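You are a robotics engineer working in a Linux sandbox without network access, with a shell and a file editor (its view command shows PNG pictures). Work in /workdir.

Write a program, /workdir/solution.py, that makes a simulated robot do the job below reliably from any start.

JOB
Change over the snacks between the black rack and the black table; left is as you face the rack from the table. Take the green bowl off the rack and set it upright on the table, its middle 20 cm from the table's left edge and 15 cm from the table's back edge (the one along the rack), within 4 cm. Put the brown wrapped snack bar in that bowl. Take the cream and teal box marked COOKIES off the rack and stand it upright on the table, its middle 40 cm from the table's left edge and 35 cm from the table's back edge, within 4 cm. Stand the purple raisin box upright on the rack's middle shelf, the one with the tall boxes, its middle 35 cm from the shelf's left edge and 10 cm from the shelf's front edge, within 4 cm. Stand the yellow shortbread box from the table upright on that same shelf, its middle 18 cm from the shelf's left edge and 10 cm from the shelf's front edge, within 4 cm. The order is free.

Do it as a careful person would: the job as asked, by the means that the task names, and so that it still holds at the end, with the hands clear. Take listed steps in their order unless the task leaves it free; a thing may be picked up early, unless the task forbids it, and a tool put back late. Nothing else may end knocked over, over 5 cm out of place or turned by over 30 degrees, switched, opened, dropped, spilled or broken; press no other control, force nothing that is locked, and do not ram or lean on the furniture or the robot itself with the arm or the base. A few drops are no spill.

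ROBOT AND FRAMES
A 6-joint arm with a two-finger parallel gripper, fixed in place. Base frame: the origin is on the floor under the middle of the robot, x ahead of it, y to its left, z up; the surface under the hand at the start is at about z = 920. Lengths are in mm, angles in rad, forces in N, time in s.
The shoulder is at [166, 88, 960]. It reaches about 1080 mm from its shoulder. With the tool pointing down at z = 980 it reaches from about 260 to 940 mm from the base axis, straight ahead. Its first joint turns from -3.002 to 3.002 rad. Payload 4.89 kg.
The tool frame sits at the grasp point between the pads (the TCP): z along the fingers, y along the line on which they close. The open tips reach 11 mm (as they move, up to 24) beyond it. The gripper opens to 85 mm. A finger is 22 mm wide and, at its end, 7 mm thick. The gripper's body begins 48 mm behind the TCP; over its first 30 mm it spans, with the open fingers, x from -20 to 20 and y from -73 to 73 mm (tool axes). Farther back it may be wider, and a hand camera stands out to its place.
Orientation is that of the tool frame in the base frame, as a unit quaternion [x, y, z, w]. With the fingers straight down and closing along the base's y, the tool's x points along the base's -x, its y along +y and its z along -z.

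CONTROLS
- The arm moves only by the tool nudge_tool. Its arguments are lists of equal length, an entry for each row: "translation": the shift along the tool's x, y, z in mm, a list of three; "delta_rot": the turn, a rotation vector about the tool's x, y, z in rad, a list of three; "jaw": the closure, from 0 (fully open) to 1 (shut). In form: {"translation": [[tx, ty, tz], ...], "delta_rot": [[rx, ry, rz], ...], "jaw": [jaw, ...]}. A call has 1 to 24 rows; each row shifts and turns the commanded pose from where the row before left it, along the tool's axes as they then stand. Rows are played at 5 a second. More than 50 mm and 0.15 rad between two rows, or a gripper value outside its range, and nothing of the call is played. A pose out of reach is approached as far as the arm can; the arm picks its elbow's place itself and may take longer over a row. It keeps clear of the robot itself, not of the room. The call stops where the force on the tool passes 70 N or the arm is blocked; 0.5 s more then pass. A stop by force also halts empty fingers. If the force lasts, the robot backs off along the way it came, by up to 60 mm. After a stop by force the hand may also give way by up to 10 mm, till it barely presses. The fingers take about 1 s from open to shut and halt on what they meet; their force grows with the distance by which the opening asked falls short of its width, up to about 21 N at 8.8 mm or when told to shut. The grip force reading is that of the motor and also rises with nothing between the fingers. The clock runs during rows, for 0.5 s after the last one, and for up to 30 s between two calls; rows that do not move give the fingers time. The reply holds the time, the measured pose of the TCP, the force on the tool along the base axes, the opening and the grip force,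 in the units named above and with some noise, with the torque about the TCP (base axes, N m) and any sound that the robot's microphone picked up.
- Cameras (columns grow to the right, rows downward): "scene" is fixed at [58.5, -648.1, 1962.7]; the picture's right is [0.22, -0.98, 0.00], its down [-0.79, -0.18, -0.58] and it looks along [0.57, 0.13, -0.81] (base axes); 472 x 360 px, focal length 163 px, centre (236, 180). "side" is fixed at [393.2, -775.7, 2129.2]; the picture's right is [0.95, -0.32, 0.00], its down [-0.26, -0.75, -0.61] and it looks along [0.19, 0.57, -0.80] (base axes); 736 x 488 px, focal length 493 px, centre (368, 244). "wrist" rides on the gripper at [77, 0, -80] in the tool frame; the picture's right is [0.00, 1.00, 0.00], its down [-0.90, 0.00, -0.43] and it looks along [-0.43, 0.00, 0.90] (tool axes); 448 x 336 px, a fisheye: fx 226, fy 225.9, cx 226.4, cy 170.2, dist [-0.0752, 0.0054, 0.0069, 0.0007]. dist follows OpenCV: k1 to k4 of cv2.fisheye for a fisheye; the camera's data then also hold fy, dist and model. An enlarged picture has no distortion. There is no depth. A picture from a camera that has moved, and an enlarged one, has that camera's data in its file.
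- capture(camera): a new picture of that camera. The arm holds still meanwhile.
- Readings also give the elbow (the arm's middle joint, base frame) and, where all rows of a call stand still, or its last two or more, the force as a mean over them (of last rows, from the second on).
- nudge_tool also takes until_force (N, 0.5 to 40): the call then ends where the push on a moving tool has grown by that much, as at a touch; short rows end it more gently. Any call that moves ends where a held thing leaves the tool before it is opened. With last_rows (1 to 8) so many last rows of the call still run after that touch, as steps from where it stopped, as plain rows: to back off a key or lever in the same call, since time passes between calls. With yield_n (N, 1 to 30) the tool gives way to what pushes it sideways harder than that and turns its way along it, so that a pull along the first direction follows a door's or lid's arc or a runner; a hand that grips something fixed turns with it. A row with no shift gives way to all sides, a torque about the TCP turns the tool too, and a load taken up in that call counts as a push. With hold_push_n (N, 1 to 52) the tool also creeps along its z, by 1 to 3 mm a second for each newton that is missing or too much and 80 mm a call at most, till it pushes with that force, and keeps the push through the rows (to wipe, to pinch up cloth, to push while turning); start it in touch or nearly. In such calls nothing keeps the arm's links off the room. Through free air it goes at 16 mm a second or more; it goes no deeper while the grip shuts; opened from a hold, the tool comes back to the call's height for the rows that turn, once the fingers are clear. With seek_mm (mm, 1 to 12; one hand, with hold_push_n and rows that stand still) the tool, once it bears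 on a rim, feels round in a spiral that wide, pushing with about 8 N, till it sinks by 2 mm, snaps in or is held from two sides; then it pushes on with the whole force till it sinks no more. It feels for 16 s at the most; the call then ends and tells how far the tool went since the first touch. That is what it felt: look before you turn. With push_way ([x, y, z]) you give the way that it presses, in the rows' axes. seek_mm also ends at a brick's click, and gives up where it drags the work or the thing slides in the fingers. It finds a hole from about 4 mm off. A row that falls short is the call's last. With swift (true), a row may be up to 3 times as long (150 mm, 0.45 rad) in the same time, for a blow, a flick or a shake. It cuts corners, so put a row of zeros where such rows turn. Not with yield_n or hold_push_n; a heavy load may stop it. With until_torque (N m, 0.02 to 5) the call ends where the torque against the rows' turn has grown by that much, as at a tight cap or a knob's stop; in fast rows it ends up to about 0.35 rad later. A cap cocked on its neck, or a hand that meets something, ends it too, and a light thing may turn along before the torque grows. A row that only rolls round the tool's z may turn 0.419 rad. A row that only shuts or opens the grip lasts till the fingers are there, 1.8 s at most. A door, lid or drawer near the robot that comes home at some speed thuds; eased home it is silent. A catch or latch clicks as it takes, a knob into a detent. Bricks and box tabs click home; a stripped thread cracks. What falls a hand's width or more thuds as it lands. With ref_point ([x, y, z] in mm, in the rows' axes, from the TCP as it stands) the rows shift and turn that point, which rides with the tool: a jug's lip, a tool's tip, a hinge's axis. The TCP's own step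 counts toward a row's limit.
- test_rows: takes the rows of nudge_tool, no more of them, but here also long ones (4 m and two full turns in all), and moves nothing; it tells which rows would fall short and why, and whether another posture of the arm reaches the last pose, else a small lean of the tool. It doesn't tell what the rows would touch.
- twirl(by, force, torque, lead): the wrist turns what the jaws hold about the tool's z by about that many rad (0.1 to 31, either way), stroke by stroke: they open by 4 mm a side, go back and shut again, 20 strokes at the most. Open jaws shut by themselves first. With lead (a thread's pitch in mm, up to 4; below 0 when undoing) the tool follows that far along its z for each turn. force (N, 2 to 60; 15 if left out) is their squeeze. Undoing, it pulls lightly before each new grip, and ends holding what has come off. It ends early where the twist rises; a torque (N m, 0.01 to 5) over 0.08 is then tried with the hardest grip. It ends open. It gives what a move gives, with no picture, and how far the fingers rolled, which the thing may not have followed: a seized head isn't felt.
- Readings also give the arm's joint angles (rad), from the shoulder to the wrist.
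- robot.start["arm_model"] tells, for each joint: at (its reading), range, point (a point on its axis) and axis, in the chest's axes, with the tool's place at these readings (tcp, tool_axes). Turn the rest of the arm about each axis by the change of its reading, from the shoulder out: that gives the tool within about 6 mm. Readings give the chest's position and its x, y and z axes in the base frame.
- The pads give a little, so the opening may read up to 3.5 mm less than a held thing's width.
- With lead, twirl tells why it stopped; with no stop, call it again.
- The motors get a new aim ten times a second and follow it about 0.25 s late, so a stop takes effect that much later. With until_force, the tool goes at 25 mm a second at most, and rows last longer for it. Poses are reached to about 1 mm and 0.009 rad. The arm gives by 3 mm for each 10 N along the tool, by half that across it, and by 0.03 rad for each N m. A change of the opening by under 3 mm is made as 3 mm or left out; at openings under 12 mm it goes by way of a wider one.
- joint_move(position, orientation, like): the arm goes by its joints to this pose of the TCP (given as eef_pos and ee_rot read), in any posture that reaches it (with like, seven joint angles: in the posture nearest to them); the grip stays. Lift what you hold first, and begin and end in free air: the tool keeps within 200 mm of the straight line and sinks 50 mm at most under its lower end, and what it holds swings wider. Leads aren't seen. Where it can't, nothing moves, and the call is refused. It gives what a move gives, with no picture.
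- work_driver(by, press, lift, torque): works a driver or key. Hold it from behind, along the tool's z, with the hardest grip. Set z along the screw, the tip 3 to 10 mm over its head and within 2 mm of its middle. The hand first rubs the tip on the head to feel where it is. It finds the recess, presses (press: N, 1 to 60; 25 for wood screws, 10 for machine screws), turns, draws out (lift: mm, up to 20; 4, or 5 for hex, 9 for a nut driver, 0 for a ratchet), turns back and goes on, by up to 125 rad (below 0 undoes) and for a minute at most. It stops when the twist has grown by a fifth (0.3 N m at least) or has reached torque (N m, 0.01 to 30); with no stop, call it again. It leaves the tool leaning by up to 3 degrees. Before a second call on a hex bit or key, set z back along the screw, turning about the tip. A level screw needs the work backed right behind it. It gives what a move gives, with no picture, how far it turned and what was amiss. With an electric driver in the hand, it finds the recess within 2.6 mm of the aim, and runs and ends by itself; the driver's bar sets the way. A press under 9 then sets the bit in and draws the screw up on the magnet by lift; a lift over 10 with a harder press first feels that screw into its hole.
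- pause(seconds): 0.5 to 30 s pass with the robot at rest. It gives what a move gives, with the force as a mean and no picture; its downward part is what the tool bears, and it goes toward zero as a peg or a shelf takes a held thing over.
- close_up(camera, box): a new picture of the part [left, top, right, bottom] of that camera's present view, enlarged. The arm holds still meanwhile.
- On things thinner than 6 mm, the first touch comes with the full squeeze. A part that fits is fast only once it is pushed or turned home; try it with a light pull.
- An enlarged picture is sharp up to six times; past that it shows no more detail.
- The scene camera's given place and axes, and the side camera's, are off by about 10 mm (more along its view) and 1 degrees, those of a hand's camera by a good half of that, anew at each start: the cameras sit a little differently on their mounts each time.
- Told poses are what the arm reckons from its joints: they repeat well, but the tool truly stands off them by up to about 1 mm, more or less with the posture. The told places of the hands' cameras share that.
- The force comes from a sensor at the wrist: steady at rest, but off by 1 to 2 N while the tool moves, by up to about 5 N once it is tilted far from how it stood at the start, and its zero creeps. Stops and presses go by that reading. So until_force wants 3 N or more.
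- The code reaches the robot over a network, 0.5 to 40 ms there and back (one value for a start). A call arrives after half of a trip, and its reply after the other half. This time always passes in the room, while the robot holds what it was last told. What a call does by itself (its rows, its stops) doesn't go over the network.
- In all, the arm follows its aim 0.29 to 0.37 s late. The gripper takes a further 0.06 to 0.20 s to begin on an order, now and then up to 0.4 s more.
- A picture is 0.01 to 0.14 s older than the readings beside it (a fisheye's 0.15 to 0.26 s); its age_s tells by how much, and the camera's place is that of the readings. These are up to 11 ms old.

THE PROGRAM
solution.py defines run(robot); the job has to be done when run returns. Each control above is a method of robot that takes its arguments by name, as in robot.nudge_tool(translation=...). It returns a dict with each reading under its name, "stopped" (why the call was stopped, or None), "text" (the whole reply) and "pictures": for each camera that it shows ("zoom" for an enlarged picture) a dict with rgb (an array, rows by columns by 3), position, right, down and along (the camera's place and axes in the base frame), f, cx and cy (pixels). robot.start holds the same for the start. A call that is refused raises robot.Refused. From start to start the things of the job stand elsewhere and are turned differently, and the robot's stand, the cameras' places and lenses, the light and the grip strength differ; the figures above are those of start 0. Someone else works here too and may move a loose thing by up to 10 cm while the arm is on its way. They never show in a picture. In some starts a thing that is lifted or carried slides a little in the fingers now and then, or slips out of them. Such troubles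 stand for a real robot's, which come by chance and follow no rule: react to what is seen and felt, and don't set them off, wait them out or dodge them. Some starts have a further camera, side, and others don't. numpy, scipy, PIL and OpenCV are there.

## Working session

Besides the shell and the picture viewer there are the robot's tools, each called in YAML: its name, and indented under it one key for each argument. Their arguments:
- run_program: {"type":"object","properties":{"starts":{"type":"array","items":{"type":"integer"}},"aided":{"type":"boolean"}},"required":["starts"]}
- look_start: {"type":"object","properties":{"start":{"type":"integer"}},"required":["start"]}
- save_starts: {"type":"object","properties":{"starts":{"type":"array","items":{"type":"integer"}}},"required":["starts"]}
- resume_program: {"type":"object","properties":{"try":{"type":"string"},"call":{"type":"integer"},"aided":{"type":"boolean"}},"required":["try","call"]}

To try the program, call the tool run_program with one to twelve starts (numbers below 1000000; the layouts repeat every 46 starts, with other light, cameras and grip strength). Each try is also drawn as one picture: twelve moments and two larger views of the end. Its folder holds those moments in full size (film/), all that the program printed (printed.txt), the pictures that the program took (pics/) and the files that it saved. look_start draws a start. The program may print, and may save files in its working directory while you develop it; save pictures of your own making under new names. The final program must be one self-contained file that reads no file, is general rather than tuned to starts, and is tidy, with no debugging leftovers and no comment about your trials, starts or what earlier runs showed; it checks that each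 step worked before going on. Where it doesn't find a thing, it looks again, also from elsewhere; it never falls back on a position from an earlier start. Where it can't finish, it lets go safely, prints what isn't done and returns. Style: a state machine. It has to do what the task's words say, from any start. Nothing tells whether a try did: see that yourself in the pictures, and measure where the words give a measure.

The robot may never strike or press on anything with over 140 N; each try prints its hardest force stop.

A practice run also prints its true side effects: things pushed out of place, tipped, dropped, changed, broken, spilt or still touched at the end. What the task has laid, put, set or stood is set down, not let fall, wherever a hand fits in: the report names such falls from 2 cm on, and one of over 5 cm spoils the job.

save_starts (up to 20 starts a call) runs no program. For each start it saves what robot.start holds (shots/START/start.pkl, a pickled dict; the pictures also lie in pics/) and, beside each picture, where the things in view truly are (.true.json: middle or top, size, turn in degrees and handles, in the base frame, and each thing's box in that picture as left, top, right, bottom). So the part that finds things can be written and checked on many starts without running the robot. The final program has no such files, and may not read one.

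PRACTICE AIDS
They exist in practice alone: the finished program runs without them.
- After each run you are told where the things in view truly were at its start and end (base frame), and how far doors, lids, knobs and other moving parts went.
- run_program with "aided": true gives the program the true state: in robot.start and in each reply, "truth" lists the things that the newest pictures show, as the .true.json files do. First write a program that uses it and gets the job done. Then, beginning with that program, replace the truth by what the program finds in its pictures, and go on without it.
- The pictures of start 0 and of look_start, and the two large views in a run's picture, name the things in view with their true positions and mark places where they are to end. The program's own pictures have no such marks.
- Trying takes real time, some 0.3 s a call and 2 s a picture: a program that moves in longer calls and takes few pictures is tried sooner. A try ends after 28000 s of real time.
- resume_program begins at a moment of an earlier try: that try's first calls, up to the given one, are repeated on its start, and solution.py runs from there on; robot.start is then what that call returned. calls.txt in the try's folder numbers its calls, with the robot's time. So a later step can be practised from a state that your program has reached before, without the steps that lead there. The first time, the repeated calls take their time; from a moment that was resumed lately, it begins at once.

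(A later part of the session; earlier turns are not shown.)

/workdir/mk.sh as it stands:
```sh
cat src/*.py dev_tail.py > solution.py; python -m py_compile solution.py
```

run_program:
  starts: [3,5,14,23,28,41]
  aided: true

```text
start 3: the program ran to its end; ended at 603 s after 266 calls; force stops 0; side effects: none; picture: runs/057_start3/film.png
truly, at the start (base frame, mm): bowl middle [769.0, -11.0, 1290.0], turned 132.0 degrees; black table top [744.0, -765.0, 920.0], turned -45.0 degrees; cookie box middle [957.0, -165.0, 1327.0], turned 12.0 degrees; raisin box middle [436.0, -331.0, 987.0], turned -122.0 degrees; rack's box shelf top [1012.0, 47.0, 1265.0], turned -45.0 degrees; shortbread box middle [721.0, -509.0, 957.0], turned 45.0 degrees; snack bar middle [731.0, -313.0, 931.0], turned 23.0 degrees
truly, at the end (base frame, mm): bowl middle [556.0, -200.0, 945.0], turned -175.0 degrees; cookie box middle [551.0, -481.0, 982.0], turned 25.0 degrees; raisin box middle [805.0, -43.0, 1332.0], turned -145.0 degrees; rack's box shelf top [1012.0, 47.0, 1265.0], turned -45.0 degrees; shortbread box middle [684.0, 79.0, 1302.0], turned 85.0 degrees; snack bar middle [548.0, -196.0, 959.0], turned -15.0 degrees; mug middle [825.0, -161.0, 1614.0], turned -98.0 degrees; bowl middle [947.0, -268.0, 1602.0], turned -45.0 degrees; kettle corn box middle [1081.0, -326.0, 1345.0], turned 41.0 degrees
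truly, parts that move: pastry box flap turns from 0 (shut) to 170 (open) degrees: -0 at the start, -0 to -0 on the way, -0 at the end
  TEXT carry ['heard: thud']
  PLAY carry stopped in row 12: the held thing left the tool; the command [ 264.3 -178.6 1121.1] aim [ 264.  -167.1 1015.9] 
carry: the green bowl has left the fingers
   inhand 24 lift cooki dc 40 [-13.  -1.  -1.] tilt 16 err [ 1. -1. -0.] true tilt 16
The cookie box has shifted in the fingers.
   inhand 25 carry cooki dc 41 [-13.   1.  -3.] tilt 32 err [ 1. -1. -1.] true tilt 32
The cookie box has shifted in the fingers.
  rolled [19. 54. 63.] left [-0.  1. 13.] [0.1 2.3 6.9] None
  down cookie box dz 13
   inhand 35 carry short dc 28 [-11.   1.   4.] tilt 11 err [0. 1. 0.] true tilt 11
The shortbread box has shifted in the fingers.
  rolled [-6.  7. 25.] left [-0.  0. 12.] [0.4 0.4 2.1] None
All done.
t 603 real 502 pics 61 room [-0.2 -0.   0.1]

start 5: the program ran to its end; ended at 614 s after 279 calls; force stops 0; side effects: none; picture: runs/057_start5/film.png
truly, at the start (base frame, mm): bowl middle [940.0, 11.0, 1290.0], turned 103.0 degrees; black table top [815.0, -764.0, 920.0], turned -45.0 degrees; cookie box middle [964.0, -234.0, 1327.0], turned -46.0 degrees; raisin box middle [504.0, -322.0, 987.0], turned -54.0 degrees; rack's box shelf top [1083.0, 47.0, 1265.0], turned -45.0 degrees; shortbread box middle [792.0, -509.0, 957.0], turned 45.0 degrees; snack bar middle [752.0, -341.0, 931.0], turned -81.0 degrees
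truly, at the end (base frame, mm): bowl middle [622.0, -196.0, 945.0], turned -156.0 degrees; black table top [815.0, -764.0, 920.0], turned -45.0 degrees; cookie box middle [616.0, -482.0, 982.0], turned 15.0 degrees; raisin box middle [873.0, -43.0, 1332.0], turned 35.0 degrees; rack's box shelf top [1083.0, 47.0, 1265.0], turned -45.0 degrees; shortbread box middle [754.0, 77.0, 1302.0], turned 35.0 degrees; snack bar middle [611.0, -195.0, 958.0], turned 180.0 degrees; mug middle [896.0, -161.0, 1614.0], turned -98.0 degrees; bowl middle [1018.0, -268.0, 1602.0], turned -45.0 degrees
truly, parts that move: left table drawer slides from 0 (shut) to 330 (open) mm: 0 at the start, 0 to 0 on the way, 0 at the end
   inhand 20 carry cooki dc 106 [38. -2.  5.] tilt 42 err [ 0. -1.  1.] true tilt 42
The cookie box has shifted in the fingers.
  rolled [39. 71. 83.] left [ 1.  1. 15.] [1.7 3.  3.8] None
   inhand 22 set_down cooki dc 18 [11.  0.  2.] tilt 4 err [-3. -1. -1.] true tilt 0
The cookie box has shifted in the fingers.
  down cookie box dz 15
   inhand 28 lift short dc 59 [-19.   0.  10.] tilt 26 err [-0.  1. -2.] true tilt 26
The shortbread box has shifted in the fingers.
   inhand 29 carry short dc 76 [-29.  -1.   1.] tilt 59 err [ 2. -0. -0.] true tilt 61
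The shortbread box has shifted in the fingers.
carry: there is no way to carry the shortbread box
carry: there is no way to carry the shortbread box
  search 35 shortbread box 2 merit 2.17 [ 288. -510.  995.] yaw 178 tilt 90 err [ 2.4  0.6 87.3]
  way_up 35 shortbread box 2 1.0 tilt 90
  follow 36 shortbread box same err [ 2.4  0.6 87.3]
All done.
t 614 real 531 pics 64 room [-0.5  2.4 -0.1]

start 14: the program ran to its end; ended at 659 s after 296 calls; force stops 0; side effects: none; picture: runs/057_start14/film.png
truly, at the start (base frame, mm): bowl middle [749.0, 103.0, 1290.0], turned 91.0 degrees; black table top [674.0, -694.0, 920.0], turned -45.0 degrees; cookie box middle [902.0, -93.0, 1327.0], turned 136.0 degrees; raisin box middle [330.0, -278.0, 987.0], turned 44.0 degrees; rack's box shelf top [942.0, 118.0, 1265.0], turned -45.0 degrees; shortbread box middle [651.0, -438.0, 957.0], turned 45.0 degrees; snack bar middle [745.0, -251.0, 931.0], turned -24.0 degrees
truly, at the end (base frame, mm): bowl middle [485.0, -122.0, 945.0], turned -173.0 degrees; black table top [674.0, -694.0, 920.0], turned -45.0 degrees; cookie box middle [481.0, -408.0, 982.0], turned -145.0 degrees; raisin box middle [735.0, 30.0, 1332.0], turned 55.0 degrees; rack's box shelf top [942.0, 118.0, 1265.0], turned -45.0 degrees; shortbread box middle [615.0, 151.0, 1302.0], turned 95.0 degrees; snack bar middle [477.0, -118.0, 959.0], turned -15.0 degrees; mug middle [754.0, -91.0, 1614.0], turned -98.0 degrees; bowl middle [876.0, -197.0, 1602.0], turned -45.0 degrees; kettle corn box middle [1010.0, -255.0, 1345.0], turned 41.0 degrees
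truly, parts that move: pastry box flap turns from 0 (shut) to 170 (open) degrees: -0 at the start, -0 to -0 on the way, -0 at the end
   inhand 20 carry cooki dc 137 [51.  2. -3.] tilt 59 err [ 0.  1. -0.] true tilt 59
The cookie box has shifted in the fingers.
carry: there is no way to carry the cookie box
carry: there is no way to carry the cookie box
  search 26 cookie box 2 merit 2.26 [ 442. -418. 1001.] yaw 1 tilt 90 err [  1.2  -1.8 -89.5]
  way_up 26 cookie box 2 -1.0 tilt 90
  follow 27 cookie box same err [  1.2  -1.8 -89.5]
  PLAY lift stopped in row 9: the held thing left the tool; the commande [ 540.6 -306.1 1007.5] aim [ 541.2 -305.9 1006.7] 
lift: the shortbread box has left the fingers
  way_up 38 shortbread box 2 0.0 tilt 0
  way_up 39 shortbread box 3 1.0 tilt 0
All done.
t 659 real 538 pics 68 room [ 1.7 -0.9  0.1]

start 23: the program ran to its end; ended at 666 s after 305 calls; force stops 0; side effects: none; picture: runs/057_start23/film.png
truly, at the start (base frame, mm): bowl middle [797.0, -26.0, 1290.0], turned 0.0 degrees; black table top [745.0, -764.0, 920.0], turned -45.0 degrees; cookie box middle [953.0, -191.0, 1327.0], turned 154.0 degrees; raisin box middle [425.0, -339.0, 987.0], turned -76.0 degrees; rack's box shelf top [1012.0, 47.0, 1265.0], turned -45.0 degrees; shortbread box middle [723.0, -517.0, 957.0], turned 37.0 degrees; snack bar middle [769.0, -345.0, 931.0], turned 98.0 degrees
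truly, at the end (base frame, mm): bowl middle [551.0, -193.0, 945.0], turned 109.0 degrees; black table top [745.0, -764.0, 920.0], turned -45.0 degrees; cookie box middle [549.0, -480.0, 982.0], turned -165.0 degrees; raisin box middle [802.0, -40.0, 1332.0], turned 15.0 degrees; rack's box shelf top [1012.0, 47.0, 1265.0], turned -45.0 degrees; shortbread box middle [682.0, 80.0, 1302.0], turned 55.0 degrees; snack bar middle [543.0, -193.0, 959.0], turned 0.0 degrees; mug middle [825.0, -161.0, 1614.0], turned -98.0 degrees; bowl middle [947.0, -268.0, 1602.0], turned -45.0 degrees; kettle corn box middle [1081.0, -326.0, 1345.0], turned 41.0 degrees
truly, parts that move: pastry box flap turns from 0 (shut) to 170 (open) degrees: -0 at the start, -0 to -0 on the way, -0 at the end; left table drawer slides from 0 (shut) to 330 (open) mm: 0 at the start, 0 to 0 on the way, 0 at the end
   inhand 20 carry cooki dc 112 [41. -1.  1.] tilt 43 err [ 1. -1. -1.] true tilt 43
The cookie box has shifted in the fingers.
  rolled [42. 75. 83.] left [ 0. -0. 14.] [1.5 3.  6.1] None
   inhand 22 set_down cooki dc 18 [14. -1.  6.] tilt 2 err [ 1. -1.  0.] true tilt 0
The cookie box has shifted in the fingers.
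  down cookie box dz 14
   inhand 28 lift short dc 59 [-20.  -1.  11.] tilt 25 err [-1. -1. -2.] true tilt 26
The shortbread box has shifted in the fingers.
   inhand 29 carry short dc 50 [-18.   2.   2.] tilt 47 err [ 0.  1. -2.] true tilt 47
The shortbread box has shifted in the fingers.
carry: there is no way to carry the shortbread box
carry: there is no way to carry the shortbread box
  search 35 shortbread box 2 merit 2.09 [ 362. -604.  995.] yaw 159 tilt 90 err [-1.6  0.2 88.7]
  way_up 35 shortbread box 2 1.0 tilt 90
  follow 36 shortbread box same err [-1.6  0.2 88.7]
  PLAY carry stopped in row 15: the held thing left the tool; the command [ 331.5 -137.6 1040.3] aim [ 318.2 -139.2 1040.4] 
carry: the snack bar has left the fingers
All done.
t 666 real 541 pics 71 room [ 2.5  1.3 -0.1]

start 28: the program ran to its end; ended at 767 s after 335 calls; force stops 0; side effects: none; picture: runs/057_start28/film.png
truly, at the start (base frame, mm): bowl middle [536.0, 670.0, 1290.0], turned -71.0 degrees; black table top [1067.0, 85.0, 920.0], turned 0.0 degrees; cookie box middle [805.0, 597.0, 1327.0], turned 74.0 degrees; raisin box middle [534.0, 191.0, 987.0], turned -163.0 degrees; rack's box shelf top [683.0, 849.0, 1265.0], turned 0.0 degrees; shortbread box middle [870.0, 250.0, 957.0], turned 90.0 degrees; snack bar middle [732.0, 356.0, 931.0], turned -57.0 degrees; camera low-voltage lead middle [358.0, 87.0, 913.0]; camera power brick middle [415.0, -5.0, 935.0], turned 0.0 degrees
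truly, at the end (base frame, mm): bowl middle [527.0, 353.0, 945.0], turned 39.0 degrees; black table top [1067.0, 85.0, 920.0], turned 0.0 degrees; cookie box middle [727.0, 151.0, 982.0], turned 110.0 degrees; raisin box middle [597.0, 642.0, 1332.0], turned -130.0 degrees; rack's box shelf top [683.0, 849.0, 1265.0], turned 0.0 degrees; shortbread box middle [424.0, 639.0, 1302.0], turned 101.0 degrees; snack bar middle [519.0, 348.0, 959.0], turned -135.0 degrees; mug middle [698.0, 569.0, 1614.0], turned -53.0 degrees; bowl middle [859.0, 580.0, 1602.0], turned 0.0 degrees
truly, parts that move: left table drawer slides from 0 (shut) to 330 (open) mm: 0 at the start, 0 to 0 on the way, 0 at the end
   inhand 27 lift short dc 60 [-19.  -1.  12.] tilt 26 err [ 1. -1.  0.] true tilt 26
The shortbread box has shifted in the fingers.
   inhand 28 carry short dc 46 [-17.   1.   2.] tilt 46 err [ 2. -0. -0.] true tilt 46
The shortbread box has shifted in the fingers.
carry: there is no way to carry the shortbread box
carry: there is no way to carry the shortbread box
   inhand 31 carry short dc 30 [-14.   2.   3.] tilt 96 err [-2.  3.  0.] true tilt 93
The shortbread box has shifted in the fingers.
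  search 34 shortbread box 2 merit 2.16 [ 355. -603.  995.] yaw 4 tilt 90 err [  1.3  -1.  -88.5]
  way_up 34 shortbread box 2 0.0 tilt 90
  way_up 35 shortbread box 3 -1.0 tilt 90
  follow 36 shortbread box same err [  1.3  -1.  -88.5]
  PLAY carry stopped in row 12: the held thing left the tool; the command [ 306.2 -156.1 1041.2] aim [ 288.9 -153.2 1039.4] 
carry: the snack bar has left the fingers
take: the fingers did not close on the snack bar
All done.
t 767 real 621 pics 77 room [ 2.8 -0.8  0. ]

start 41: the program ran to its end; ended at 745 s after 345 calls; force stops 0; side effects: none; picture: runs/057_start41/film.png
truly, at the start (base frame, mm): bowl middle [572.0, 699.0, 1290.0], turned -173.0 degrees; black table top [1017.0, 35.0, 920.0], turned 0.0 degrees; cookie box middle [767.0, 618.0, 1327.0], turned -125.0 degrees; raisin box middle [542.0, 101.0, 987.0], turned -93.0 degrees; rack's box shelf top [633.0, 799.0, 1265.0], turned 0.0 degrees; shortbread box middle [832.0, 183.0, 957.0], turned 96.0 degrees; snack bar middle [770.0, 365.0, 931.0], turned -159.0 degrees; camera low-voltage lead middle [308.0, 37.0, 913.0]; camera power brick middle [365.0, -55.0, 935.0], turned 0.0 degrees
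truly, at the end (base frame, mm): bowl middle [480.0, 301.0, 945.0], turned -67.0 degrees; black table top [1017.0, 35.0, 920.0], turned 0.0 degrees; cookie box middle [679.0, 104.0, 982.0], turned 70.0 degrees; raisin box middle [547.0, 586.0, 1332.0], turned -90.0 degrees; rack's box shelf top [633.0, 799.0, 1265.0], turned 0.0 degrees; shortbread box middle [379.0, 584.0, 1302.0], turned 90.0 degrees; snack bar middle [473.0, 296.0, 959.0], turned -150.0 degrees; mug middle [648.0, 519.0, 1614.0], turned -53.0 degrees; bowl middle [809.0, 530.0, 1602.0], turned 0.0 degrees
truly, parts that move: left table drawer slides from 0 (shut) to 330 (open) mm: 0 at the start, 0 to 0 on the way, 0 at the end
  PLAY take stopped in row 3: the held thing left the tool; the commande [ 452.8  116.6 1350.3] aim [ 452.9  116.8 1350.2] 
take: the fingers did not close on the cookie box
  PLAY take stopped in row 3: the held thing left the tool; the commande [ 453.7  116.6 1348. ] aim [ 453.8  116.7 1348.2] 
   inhand 22 lift cooki dc 63 [24. -2.  5.] tilt 23 err [-1. -2.  2.] true tilt 24
lift: the cookie box has left the fingers
  way_up 26 cookie box 2 0.0 tilt 0
  way_up 27 cookie box 3 1.0 tilt 0
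   inhand 31 carry cooki dc 30 [-20.   1.  -9.] tilt 5 err [-28.   1. -11.] true tilt 9
The cookie box has shifted in the fingers.
   inhand 32 carry cooki dc 0 [0. 0. 0.] tilt 5 err [-28.   1. -10.] true tilt 9
   inhand 33 set_down cooki dc 41 [23.  0. 25.] tilt 1 err [ 2.  1. 16.] true tilt 0
The cookie box has shifted in the fingers.
  down cookie box dz 17
  follow 38 shortbread box [56. 14.  0.] err [-16.8  54.    8.1]
The shortbread box is not where it was.
  PLAY take stopped in row 3: the held thing left the tool; the commande [ 607.2 -310.1  954.6] aim [ 607.4 -309.9  955.4] 
  PLAY lift stopped in row 9: the held thing left the tool; the commande [ 607.7 -309.8 1006.3] aim [ 607.3 -310.2 1007. ] 
lift: stopped in row 9: the held thing left the tool; the commanded pose is now the measured one
   inhand 44 lift short dc 134 [-50.   2.  12.] tilt 60 err [ 3.  2. -1.] true tilt 63
The shortbread box has shifted in the fingers.
carry: there is no way to carry the shortbread box
  search 49 shortbread box 2 merit 2.33 [ 290. -516.  995.] yaw -21 tilt 90 err [  0.2  -1.  -89.8]
  way_up 49 shortbread box 2 0.0 tilt 90
  way_up 50 shortbread box 3 -1.0 tilt 90
  follow 51 shortbread box same err [  0.2  -1.  -89.8]
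   inhand 52 lift short dc 17 [-5. -1. 10.] tilt 86 err [-5. -1.  9.] true tilt 90
The shortbread box has shifted in the fingers.
   inhand 60 lift raisi dc 18 [17. -0.  5.] tilt 0 err [ 1. -0.  2.] true tilt 0
The raisin box has shifted in the fingers.
All done.
t 745 real 616 pics 79 room [ 0.8  0.2 -0.2]
```

```bash
cd /workdir; grep -H "has left the fingers" runs/0[2-9]*/printed.txt | sed 's/runs.//; s/.printed.txt//' | awk '{print}' | cut -c1-90; ls -d runs/0[2-9]* | wc -l; grep -A22 -m1 "PLAN snack" runs/057_start28/notes.txt | cut -c1-170
```

```text
025_start3:carry: the green bowl has left the fingers
026_start110:lift: the shortbread box has left the fingers
026_start110:lift: the raisin box has left the fingers
026_start119:carry: the cookie box has left the fingers
026_start128:carry: the cookie box has left the fingers
026_start129:carry: the shortbread box has left the fingers
032_start146:carry: the cookie box has left the fingers
043_start167:carry: the cookie box has left the fingers
044_start105:carry: the raisin box has left the fingers
044_start111:carry: the snack bar has left the fingers
044_start114:carry: the green bowl has left the fingers
044_start114:lift: the snack bar has left the fingers
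044_start94:carry: the shortbread box has left the fingers
051_start1023:carry: the cookie box has left the fingers
051_start1023:set_down: the raisin box has left the fingers
051_start148:carry: the raisin box has left the fingers
052_start105:carry: the green bowl has left the fingers
052_start111:set_down: the shortbread box has left the fingers
052_start111:carry: the shortbread box has left the fingers
053_start1023:carry: the cookie box has left the fingers
053_start105:carry: the cookie box has left the fingers
053_start111:carry: the shortbread box has left the fingers
053_start4:carry: the green bowl has left the fingers
053_start4:lift: the cookie box has left the fingers
053_start4:carry: the cookie box has left the fingers
053_start4:set_down: the cookie box has left the fingers
054_start231:set_down: the shortbread box has left the fingers
054_start236:carry: the shortbread box has left the fingers
054_start238:carry: the shortbread box has left the fingers
055_start249:carry: the green bowl has left the fingers
055_start250:carry: the shortbread box has left the fingers
055_start251:carry: the green bowl has left the fingers
055_start252:carry: the shortbread box has left the fingers
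057_start14:lift: the shortbread box has left the fingers
057_start23:carry: the snack bar has left the fingers
057_start28:carry: the snack bar has left the fingers
057_start3:carry: the green bowl has left the fingers
057_start41:lift: the cookie box has left the fingers
119
[527] PLAN snack bar az123 dip90 cam-0.0 cost0 lowFalse to [ 194. -152.  964.]
[536]   follow 55 snack bar same err [-0.6 -0.  -0.1]
[542]    ask 38.2 38.4 0.1
[544]    ask 29.2 33.6 9.9
[544] took 33.6 9.9 give 0.45
[549]   PLAY carry stopped in row 12: the held thing left the tool; the command [ 306.2 -156.1 1041.2] aim [ 288.9 -153.2 1039.4] 
[573]   search 57 snack bar 2 merit 2.16 [ 323. -151.  930.] yaw 93 tilt 0 err [-1.7 -0.6 -0.4]
[589]   search 59 snack bar 2 merit 2.08 [ 324. -151.  930.] yaw 93 tilt 0 err [-1.2 -0.1 -0.2]
[604]   search 61 green bowl 2 merit 2.13 [ 199. -147.  944.] yaw 0 tilt 0 err [1.6 0.4 0. ]
[604] PLAN snack bar az113 dip65 cam0.4 cost33 lowFalse to [ 206. -151.  964.]
[616]   follow 62 snack bar same err [-1.2 -0.1 -0.2]
[621]    ask 38.2 40.6 1.4
[623]    ask 29.2 32.0 0.6
[647]   search 64 snack bar 2 merit 2.00 [345. -96. 930.] yaw 101 tilt 0 err [-0.2  0.9  0.6]
[659]   search 66 green bowl 2 merit 2.13 [ 199. -146.  944.] yaw 0 tilt 0 err [2.5 1.6 0. ]
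[659] PLAN snack bar az101 dip90 cam-0.0 cost0 lowFalse to [ 195. -152.  964.]
[672]   follow 67 snack bar same err [-0.2  0.9  0.6]
[678]    ask 38.2 38.4 0.0
[680]    ask 29.2 33.6 9.8
[680] took 33.6 9.8 give 0.45
[689]   follow 68 green bowl same err [2.5 1.6 0. ]
[695] down dz -5.3 [0.8 0.  1.2] 33.6 9.4
[712]   search 70 green bowl 2 merit 1.67 [ 202. -144.  944.] yaw 0 tilt 0 err [3.  1.4 0. ]
```

```bash
cd /workdir; sed -i "s/^WEAK={.*}/WEAK={}/" dev_tail.py; sh mk.sh; grep -n "^WEAK" solution.py; grep -c . p7a.txt; grep STUCK p7a.txt
```

```text
1947:WEAK={}
137
12: coo [-287. -357.] (array([574., 149.]), -74)  [gre 37 d45] <coo moved> [sho 40 d50 h52 D20] [rai 11 d24 h52 D50] [sna 15 d75] STUCK ['cookie box'] 34s
18: coo [-287. -458.] (array([519., 204.]), -35)  [gre 18 d62] <coo moved> [sho 31 d30 h52 D40] [rai 10 d15 h52 D50] [sna 7 d90] STUCK ['cookie box'] 38s
21: coo [-287. -359.] (array([551., 147.]), -53)  [gre 20 d62] <coo moved> [sho 31 d30 h52 D40] [rai 11 d24 h52 D50] [sna 6 d90] STUCK ['cookie box'] 50s
```

run_program:
  starts: [254,255,256,257,258,259,260,261,262,263,264,265]
  aided: false

```text
start 254: the program ran to its end; ended at 567 s after 252 calls; force stops 0; side effects: none; picture: runs/058_start254/film.png
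truly, at the start (base frame, mm): bowl middle [875.0, -81.0, 1290.0], turned -151.0 degrees; black table top [780.0, -800.0, 920.0], turned -45.0 degrees; cookie box middle [1040.0, -177.0, 1327.0], turned -3.0 degrees; raisin box middle [469.0, -364.0, 987.0], turned -132.0 degrees; rack's box shelf top [1048.0, 12.0, 1265.0], turned -45.0 degrees; shortbread box middle [790.0, -521.0, 957.0], turned 119.0 degrees; snack bar middle [847.0, -454.0, 931.0], turned -35.0 degrees
truly, at the end (base frame, mm): bowl middle [588.0, -229.0, 945.0], turned -39.0 degrees; black table top [780.0, -800.0, 920.0], turned -45.0 degrees; cookie box middle [583.0, -516.0, 982.0], turned 25.0 degrees; raisin box middle [841.0, -76.0, 1332.0], turned -145.0 degrees; rack's box shelf top [1048.0, 12.0, 1265.0], turned -45.0 degrees; shortbread box middle [723.0, 47.0, 1302.0], turned -145.0 degrees; snack bar middle [579.0, -220.0, 958.0], turned -30.0 degrees; mug middle [861.0, -196.0, 1614.0], turned -98.0 degrees; bowl middle [982.0, -303.0, 1602.0], turned -45.0 degrees
   inhand 19 lift cooki dc 38 [6. 0. 6.] tilt 16
The cookie box has shifted in the fingers.
   inhand 20 carry cooki dc 38 [11.  0.  8.] tilt 2
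The cookie box has shifted in the fingers.
take: the fingers did not close on the snack bar
All done.
t 567 real 481 pics 60 room None

start 255: the program ran to its end; ended at 541 s after 235 calls; force stops 0; side effects: none; picture: runs/058_start255/film.png
truly, at the start (base frame, mm): bowl middle [771.0, 16.0, 1290.0], turned 143.0 degrees; black table top [745.0, -764.0, 920.0], turned -45.0 degrees; cookie box middle [952.0, -183.0, 1327.0], turned 120.0 degrees; raisin box middle [393.0, -359.0, 987.0], turned 36.0 degrees; rack's box shelf top [1012.0, 47.0, 1265.0], turned -45.0 degrees; shortbread box middle [692.0, -547.0, 957.0], turned 43.0 degrees; snack bar middle [857.0, -413.0, 931.0], turned -107.0 degrees
truly, at the end (base frame, mm): bowl middle [549.0, -195.0, 945.0], turned -120.0 degrees; black table top [745.0, -764.0, 920.0], turned -45.0 degrees; cookie box middle [549.0, -477.0, 982.0], turned -125.0 degrees; raisin box middle [796.0, -45.0, 1332.0], turned 35.0 degrees; rack's box shelf top [1012.0, 47.0, 1265.0], turned -45.0 degrees; shortbread box middle [681.0, 81.0, 1302.0], turned 85.0 degrees; snack bar middle [539.0, -190.0, 958.0], turned 165.0 degrees; mug middle [825.0, -161.0, 1614.0], turned -98.0 degrees; bowl middle [947.0, -268.0, 1602.0], turned -45.0 degrees
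truly, parts that move: pastry box flap turns from 0 (shut) to 170 (open) degrees: -0 at the start, -0 to -0 on the way, -0 at the end; left table drawer slides from 0 (shut) to 330 (open) mm: 0 at the start, 0 to 0 on the way, 0 at the end
   inhand 36 carry raisi dc 56 [52.  1.  2.] tilt 5
The raisin box has shifted in the fingers.
All done.
t 541 real 465 pics 54 room None

start 256: the program ran to its end; ended at 958 s after 383 calls; force stops 0; side effects: none; picture: runs/058_start256/film.png
truly, at the start (base frame, mm): bowl middle [641.0, -515.0, 1290.0], turned 24.0 degrees; black table top [-14.0, -1017.0, 920.0], turned -90.0 degrees; cookie box middle [625.0, -753.0, 1327.0], turned 141.0 degrees; raisin box middle [40.0, -531.0, 987.0], turned -139.0 degrees; rack's box shelf top [749.0, -633.0, 1265.0], turned -90.0 degrees; shortbread box middle [150.0, -820.0, 957.0], turned 0.0 degrees; snack bar middle [307.0, -632.0, 931.0], turned -22.0 degrees
truly, at the end (base frame, mm): bowl middle [254.0, -472.0, 945.0], turned 106.0 degrees; black table top [-14.0, -1017.0, 920.0], turned -90.0 degrees; cookie box middle [51.0, -677.0, 982.0], turned 150.0 degrees; raisin box middle [541.0, -546.0, 1332.0], turned -30.0 degrees; rack's box shelf top [749.0, -633.0, 1265.0], turned -90.0 degrees; shortbread box middle [541.0, -375.0, 1302.0], turned -10.0 degrees; snack bar middle [249.0, -463.0, 958.0], turned -60.0 degrees; mug middle [469.0, -648.0, 1614.0], turned -143.0 degrees; bowl middle [480.0, -809.0, 1602.0], turned -90.0 degrees; kettle corn box middle [534.0, -945.0, 1345.0], turned -4.0 degrees
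truly, parts that move: pastry box flap turns from 0 (shut) to 170 (open) degrees: -0 at the start, -0 to -0 on the way, -0 at the end
  TEXT carry ['heard: thud']
  PLAY carry stopped in row 15: the held thing left the tool; the command [ 420.8 -381.5 1096. ] aim [ 409.9 -406.1 1084. ] 
carry: the cookie box has left the fingers
  way_up 24 cookie box 2 0.0 tilt 0
  way_up 25 cookie box 3 1.0 tilt 0
   inhand 29 set_down cooki dc 20 [ 7. -1. 19.] tilt 0
The cookie box has shifted in the fingers.
  down cookie box dz 20
   inhand 36 carry short dc 23 [-7. -0.  7.] tilt 10
The shortbread box has shifted in the fingers.
  rolled [ 3.  7. 21.] left [ 1.  1. 12.] [2.4 3.  1. ] None
   inhand 46 carry raisi dc 61 [55.  0. 13.] tilt 3
The raisin box has shifted in the fingers.
carry: there is no way to carry the raisin box
carry: there is no way to carry the raisin box
All done.
t 958 real 664 pics 84 room None

start 257: the program ran to its end; ended at 20 s after 9 calls; force stops 0; side effects: none; picture: runs/058_start257/film.png
truly, at the start (base frame, mm): bowl middle [930.0, 161.0, 1290.0], turned -142.0 degrees; black table top [744.0, -623.0, 920.0], turned -45.0 degrees; cookie box middle [979.0, -37.0, 1327.0], turned 101.0 degrees; raisin box middle [439.0, -193.0, 987.0], turned -17.0 degrees; rack's box shelf top [1012.0, 188.0, 1265.0], turned -45.0 degrees; shortbread box middle [710.0, -403.0, 957.0], turned 62.0 degrees; snack bar middle [687.0, -209.0, 931.0], turned -118.0 degrees
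truly, at the end (base frame, mm): bowl middle [930.0, 161.0, 1290.0], turned -142.0 degrees; black table top [744.0, -623.0, 920.0], turned -45.0 degrees; cookie box middle [979.0, -37.0, 1327.0], turned 101.0 degrees; raisin box middle [439.0, -193.0, 987.0], turned -17.0 degrees; rack's box shelf top [1012.0, 188.0, 1265.0], turned -45.0 degrees; shortbread box middle [710.0, -403.0, 957.0], turned 62.0 degrees; snack bar middle [687.0, -209.0, 931.0], turned -118.0 degrees
  PLAY find_room None [ 161.3  204.4 1330.9] aim [ 146.3  197.4 1282.3] ([0.48, -0.59, 1.47, 0.96, 1.57, 0.48], "-104.0, 1313.1]\nout of reach, approached as far as the arm can: row 19 (row 19: the arm would meet the robot's body; short by 7.0 mm and 0.0 rad)\njoints allow a turn about the tool's z of: [2.443, 0.0]\nchest position: [-0.1, 0.0, 960.0]\nchest axes: [[1.0, 0.0, 0.0], [0.0, 1.0, 0.0], [0.0, 0.0, 1.0]]")
find_room: the arm fell short
  PLAY find_room None [ 161.3  204.4 1331. ] aim [ 146.3  197.4 1282.3] ([0.48, -0.59, 1.47, 0.96, 1.57, 0.48], ", -104.0, 1313.1]\nout of reach, approached as far as the arm can: row 1 (row 1: the arm would meet the robot's body; short by 3.0 mm and 0.0 rad)\njoints allow a turn about the tool's z of: [2.443, 0.0]\nchest position: [-0.1, 0.0, 960.0]\nchest axes: [[1.0, 0.0, 0.0], [0.0, 1.0, 0.0], [0.0, 0.0, 1.0]]")
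find_room: the arm fell short
  PLAY find_room None [ 161.3  204.4 1331. ] aim [ 146.3  197.4 1282.3] ([0.48, -0.59, 1.47, 0.96, 1.57, 0.49], ", -104.0, 1313.1]\nout of reach, approached as far as the arm can: row 1 (row 1: the arm would meet the robot's body; short by 3.0 mm and 0.0 rad)\njoints allow a turn about the tool's z of: [2.443, 0.0]\nchest position: [-0.1, 0.0, 960.0]\nchest axes: [[1.0, 0.0, 0.0], [0.0, 1.0, 0.0], [0.0, 0.0, 1.0]]")
find_room: the arm fell short
Not done: green bowl, cookie box, shortbread box, raisin box, snack bar
t 20 real 11 pics 1 room None

start 258: the program ran to its end; ended at 523 s after 230 calls; force stops 0; side effects: none; picture: runs/058_start258/film.png
truly, at the start (base frame, mm): bowl middle [536.0, 670.0, 1290.0], turned -71.0 degrees; black table top [1067.0, 85.0, 920.0], turned 0.0 degrees; cookie box middle [805.0, 597.0, 1327.0], turned 74.0 degrees; raisin box middle [534.0, 191.0, 987.0], turned -163.0 degrees; rack's box shelf top [683.0, 849.0, 1265.0], turned 0.0 degrees; shortbread box middle [870.0, 250.0, 957.0], turned 90.0 degrees; snack bar middle [732.0, 356.0, 931.0], turned -57.0 degrees; camera low-voltage lead middle [358.0, 87.0, 913.0]; camera power brick middle [415.0, -5.0, 935.0], turned 0.0 degrees
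truly, at the end (base frame, mm): bowl middle [526.0, 354.0, 945.0], turned 37.0 degrees; black table top [1067.0, 85.0, 920.0], turned 0.0 degrees; cookie box middle [726.0, 153.0, 982.0], turned 109.0 degrees; raisin box middle [598.0, 642.0, 1332.0], turned -129.0 degrees; rack's box shelf top [683.0, 849.0, 1265.0], turned 0.0 degrees; shortbread box middle [425.0, 642.0, 1302.0], turned 130.0 degrees; snack bar middle [519.0, 348.0, 959.0], turned -135.0 degrees; mug middle [698.0, 569.0, 1614.0], turned -53.0 degrees; bowl middle [859.0, 580.0, 1602.0], turned 0.0 degrees; kettle corn box middle [995.0, 634.0, 1345.0], turned 86.0 degrees; mug middle [1030.0, 569.0, 1613.0], turned -52.0 degrees
truly, parts that move: left table drawer slides from 0 (shut) to 330 (open) mm: 0 at the start, 0 to 0 on the way, 0 at the end
All done.
t 523 real 450 pics 54 room None

start 259: the program ran to its end; ended at 582 s after 250 calls; force stops 0; side effects: none; picture: runs/058_start259/film.png
truly, at the start (base frame, mm): bowl middle [902.0, 94.0, 1290.0], turned 81.0 degrees; black table top [815.0, -694.0, 920.0], turned -45.0 degrees; cookie box middle [957.0, -171.0, 1327.0], turned -52.0 degrees; raisin box middle [541.0, -299.0, 987.0], turned 66.0 degrees; rack's box shelf top [1083.0, 118.0, 1265.0], turned -45.0 degrees; shortbread box middle [753.0, -486.0, 957.0], turned 21.0 degrees; snack bar middle [837.0, -258.0, 931.0], turned -17.0 degrees
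truly, at the end (base frame, mm): bowl middle [623.0, -124.0, 945.0], turned -167.0 degrees; black table top [815.0, -694.0, 920.0], turned -45.0 degrees; cookie box middle [616.0, -412.0, 982.0], turned 35.0 degrees; raisin box middle [874.0, 31.0, 1332.0], turned 45.0 degrees; rack's box shelf top [1083.0, 118.0, 1265.0], turned -45.0 degrees; shortbread box middle [753.0, 152.0, 1302.0], turned 75.0 degrees; snack bar middle [615.0, -122.0, 959.0], turned -15.0 degrees; mug middle [896.0, -90.0, 1614.0], turned -98.0 degrees; bowl middle [1018.0, -197.0, 1602.0], turned -45.0 degrees; kettle corn box middle [1152.0, -255.0, 1345.0], turned 41.0 degrees
truly, parts that move: pastry box flap turns from 0 (shut) to 170 (open) degrees: -0 at the start, -0 to -0 on the way, -0 at the end; left table drawer slides from 0 (shut) to 330 (open) mm: 0 at the start, 0 to 0 on the way, 0 at the end
  follow 13 green bowl [88. 48.  0.] err None
The green bowl is not where it was.
   inhand 24 lift cooki dc 22 [-8.  1.  0.] tilt 8
The cookie box has shifted in the fingers.
   inhand 25 carry cooki dc 31 [ 8. -1.  9.] tilt 3
The cookie box has shifted in the fingers.
  PLAY take stopped in row 1: the held thing left the tool; the commande [ 275.6 -351.  1005. ] aim [ 275.5 -351.1 1004.6] 
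All done.
t 582 real 533 pics 59 room None

start 260: the program ran to its end; ended at 507 s after 225 calls; force stops 0; side effects: none; picture: runs/058_start260/film.png
truly, at the start (base frame, mm): bowl middle [811.0, 19.0, 1290.0], turned -50.0 degrees; black table top [745.0, -764.0, 920.0], turned -45.0 degrees; cookie box middle [964.0, -167.0, 1327.0], turned -129.0 degrees; raisin box middle [477.0, -327.0, 987.0], turned 54.0 degrees; rack's box shelf top [1012.0, 47.0, 1265.0], turned -45.0 degrees; shortbread box middle [721.0, -509.0, 957.0], turned 45.0 degrees; snack bar middle [678.0, -317.0, 931.0], turned 167.0 degrees
truly, at the end (base frame, mm): bowl middle [549.0, -197.0, 945.0], turned 44.0 degrees; black table top [745.0, -764.0, 920.0], turned -45.0 degrees; cookie box middle [550.0, -477.0, 982.0], turned -125.0 degrees; raisin box middle [803.0, -40.0, 1332.0], turned 35.0 degrees; rack's box shelf top [1012.0, 47.0, 1265.0], turned -45.0 degrees; shortbread box middle [683.0, 80.0, 1302.0], turned 85.0 degrees; snack bar middle [541.0, -192.0, 959.0], turned 150.0 degrees; mug middle [825.0, -161.0, 1614.0], turned -98.0 degrees; bowl middle [947.0, -268.0, 1602.0], turned -45.0 degrees; kettle corn box middle [1081.0, -326.0, 1345.0], turned 41.0 degrees
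truly, parts that move: pastry box flap turns from 0 (shut) to 170 (open) degrees: -0 at the start, -0 to -0 on the way, -0 at the end
All done.
t 507 real 464 pics 54 room None

start 261: the program ran to its end; ended at 524 s after 230 calls; force stops 0; side effects: none; picture: runs/058_start261/film.png
truly, at the start (base frame, mm): bowl middle [751.0, 123.0, 1290.0], turned 68.0 degrees; black table top [744.0, -623.0, 920.0], turned -45.0 degrees; cookie box middle [965.0, -40.0, 1327.0], turned -164.0 degrees; raisin box middle [413.0, -257.0, 987.0], turned -68.0 degrees; rack's box shelf top [1012.0, 189.0, 1265.0], turned -45.0 degrees; shortbread box middle [690.0, -374.0, 957.0], turned 41.0 degrees; snack bar middle [754.0, -151.0, 931.0], turned 1.0 degrees
truly, at the end (base frame, mm): bowl middle [550.0, -56.0, 945.0], turned -139.0 degrees; black table top [744.0, -623.0, 920.0], turned -45.0 degrees; cookie box middle [550.0, -336.0, 982.0], turned -125.0 degrees; raisin box middle [806.0, 101.0, 1332.0], turned 15.0 degrees; rack's box shelf top [1012.0, 189.0, 1265.0], turned -45.0 degrees; shortbread box middle [684.0, 224.0, 1302.0], turned 85.0 degrees; snack bar middle [540.0, -55.0, 959.0], turned -15.0 degrees; mug middle [825.0, -20.0, 1614.0], turned -98.0 degrees; bowl middle [947.0, -126.0, 1602.0], turned -45.0 degrees
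truly, parts that move: pastry box flap turns from 0 (shut) to 170 (open) degrees: -0 at the start, -0 to -0 on the way, -0 at the end; left table drawer slides from 0 (shut) to 330 (open) mm: 0 at the start, 0 to 0 on the way, 0 at the end
All done.
t 524 real 454 pics 54 room None

start 262: the program ran to its end; ended at 522 s after 228 calls; force stops 0; side effects: none; picture: runs/058_start262/film.png
truly, at the start (base frame, mm): bowl middle [711.0, 3.0, 1290.0], turned -82.0 degrees; black table top [674.0, -765.0, 920.0], turned -45.0 degrees; cookie box middle [907.0, -156.0, 1327.0], turned -49.0 degrees; raisin box middle [369.0, -338.0, 987.0], turned -116.0 degrees; rack's box shelf top [942.0, 47.0, 1265.0], turned -45.0 degrees; shortbread box middle [651.0, -509.0, 957.0], turned 45.0 degrees; snack bar middle [685.0, -305.0, 931.0], turned 35.0 degrees
truly, at the end (base frame, mm): bowl middle [480.0, -195.0, 945.0], turned 18.0 degrees; black table top [674.0, -765.0, 920.0], turned -45.0 degrees; cookie box middle [479.0, -479.0, 982.0], turned 55.0 degrees; raisin box middle [733.0, -40.0, 1332.0], turned -124.0 degrees; rack's box shelf top [942.0, 47.0, 1265.0], turned -45.0 degrees; shortbread box middle [611.0, 78.0, 1302.0], turned 65.0 degrees; snack bar middle [470.0, -193.0, 958.0], turned -15.0 degrees; mug middle [754.0, -161.0, 1614.0], turned -98.0 degrees; bowl middle [876.0, -268.0, 1602.0], turned -45.0 degrees; kettle corn box middle [1010.0, -326.0, 1345.0], turned 41.0 degrees
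truly, parts that move: pastry box flap turns from 0 (shut) to 170 (open) degrees: -0 at the start, -0 to -0 on the way, -0 at the end
   inhand 28 carry short dc 89 [-36.   0.  18.] tilt 34
The shortbread box has shifted in the fingers.
All done.
t 522 real 474 pics 54 room None

start 263: the program ran to its end; ended at 504 s after 228 calls; force stops 0; side effects: none; picture: runs/058_start263/film.png
truly, at the start (base frame, mm): bowl middle [795.0, -57.0, 1290.0], turned -145.0 degrees; black table top [744.0, -765.0, 920.0], turned -45.0 degrees; cookie box middle [953.0, -206.0, 1327.0], turned -166.0 degrees; raisin box middle [439.0, -383.0, 987.0], turned -51.0 degrees; rack's box shelf top [1012.0, 47.0, 1265.0], turned -45.0 degrees; shortbread box middle [721.0, -509.0, 957.0], turned 45.0 degrees; snack bar middle [665.0, -358.0, 931.0], turned 172.0 degrees
truly, at the end (base frame, mm): bowl middle [542.0, -197.0, 945.0], turned -23.0 degrees; black table top [744.0, -765.0, 920.0], turned -45.0 degrees; cookie box middle [546.0, -480.0, 982.0], turned -144.0 degrees; raisin box middle [794.0, -43.0, 1332.0], turned 15.0 degrees; rack's box shelf top [1012.0, 47.0, 1265.0], turned -45.0 degrees; shortbread box middle [681.0, 79.0, 1302.0], turned 85.0 degrees; snack bar middle [535.0, -192.0, 959.0], turned 150.0 degrees; mug middle [825.0, -161.0, 1614.0], turned -98.0 degrees; bowl middle [947.0, -268.0, 1602.0], turned -45.0 degrees
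truly, parts that move: pastry box flap turns from 0 (shut) to 170 (open) degrees: -0 at the start, -0 to -0 on the way, -0 at the end
   inhand 21 carry cooki dc 25 [-9.  2.  3.] tilt 9
The cookie box has shifted in the fingers.
  rolled [ 2. 13. 22.] left [-0.  1. 12.] [ 0.3 -1.1 -2.3] None
   inhand 37 carry raisi dc 19 [12. -1.  4.] tilt 5
The raisin box has shifted in the fingers.
All done.
t 504 real 476 pics 55 room None

start 264: the program ran to its end; ended at 714 s after 304 calls; force stops 0; side effects: none; picture: runs/058_start264/film.png
truly, at the start (base frame, mm): bowl middle [862.0, 38.0, 1290.0], turned 105.0 degrees; black table top [780.0, -729.0, 920.0], turned -45.0 degrees; cookie box middle [966.0, -179.0, 1327.0], turned 19.0 degrees; raisin box middle [441.0, -316.0, 987.0], turned -60.0 degrees; rack's box shelf top [1048.0, 83.0, 1265.0], turned -45.0 degrees; shortbread box middle [757.0, -473.0, 957.0], turned 45.0 degrees; snack bar middle [737.0, -220.0, 931.0], turned 29.0 degrees
truly, at the end (base frame, mm): bowl middle [587.0, -160.0, 945.0], turned -153.0 degrees; black table top [780.0, -729.0, 920.0], turned -45.0 degrees; cookie box middle [584.0, -444.0, 982.0], turned 35.0 degrees; raisin box middle [839.0, -5.0, 1332.0], turned 5.0 degrees; rack's box shelf top [1048.0, 83.0, 1265.0], turned -45.0 degrees; shortbread box middle [721.0, 116.0, 1302.0], turned 75.0 degrees; snack bar middle [576.0, -161.0, 958.0], turned -1.0 degrees; mug middle [861.0, -126.0, 1614.0], turned -98.0 degrees; bowl middle [982.0, -232.0, 1602.0], turned -45.0 degrees
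truly, parts that move: left table drawer slides from 0 (shut) to 330 (open) mm: 0 at the start, 0 to 0 on the way, 0 at the end
   inhand 20 carry cooki dc 22 [-7.  1.  1.] tilt 8
The cookie box has shifted in the fingers.
  rolled [ 3. 12. 20.] left [-0.  1. 11.] [ 2.3 -2.3 -2.9] None
  TEXT carry ['heard: thud']
  PLAY carry stopped in row 13: the held thing left the tool; the command [ 431.3 -205.6 1289.4] aim [ 289.3  -34.9 1350.9] 
carry: the shortbread box has left the fingers
  way_up 31 shortbread box 2 1.0 tilt 0
  way_up 41 shortbread box 2 0.0 tilt 0
  way_up 42 shortbread box 3 1.0 tilt 0
  way_up 52 shortbread box 2 1.0 tilt 0
  PLAY carry stopped in row 16: the held thing left the tool; the command [ 533.3 -445.4 1031.9] aim [ 537.5 -507.8 1034.5] 
carry: the shortbread box has left the fingers
  way_up 58 shortbread box 2 1.0 tilt 0
All done.
t 714 real 593 pics 71 room None

start 265: the program ran to its end; ended at 656 s after 277 calls; force stops 0; side effects: none; picture: runs/058_start265/film.png
truly, at the start (base frame, mm): bowl middle [612.0, -553.0, 1290.0], turned 26.0 degrees; black table top [-15.0, -1067.0, 920.0], turned -90.0 degrees; cookie box middle [575.0, -809.0, 1327.0], turned 5.0 degrees; raisin box middle [71.0, -576.0, 987.0], turned -98.0 degrees; rack's box shelf top [749.0, -683.0, 1265.0], turned -90.0 degrees; shortbread box middle [150.0, -870.0, 957.0], turned 0.0 degrees; snack bar middle [258.0, -875.0, 931.0], turned -92.0 degrees
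truly, at the end (base frame, mm): bowl middle [251.0, -528.0, 945.0], turned 121.0 degrees; black table top [-15.0, -1067.0, 920.0], turned -90.0 degrees; cookie box middle [57.0, -724.0, 982.0], turned 1.0 degrees; raisin box middle [543.0, -597.0, 1332.0], turned -30.0 degrees; rack's box shelf top [749.0, -683.0, 1265.0], turned -90.0 degrees; shortbread box middle [541.0, -424.0, 1302.0], turned 41.0 degrees; snack bar middle [250.0, -520.0, 959.0], turned -75.0 degrees; mug middle [469.0, -698.0, 1614.0], turned -143.0 degrees
truly, parts that move: pastry box flap turns from 0 (shut) to 170 (open) degrees: -0 at the start, -0 to -0 on the way, -0 at the end
  follow 34 raisin box [  5. -13.   0.] err None
The raisin box is not where it was.
  follow 39 raisin box [  4. -17.   0.] err None
The raisin box is not where it was.
All done.
t 656 real 558 pics 64 room None
```

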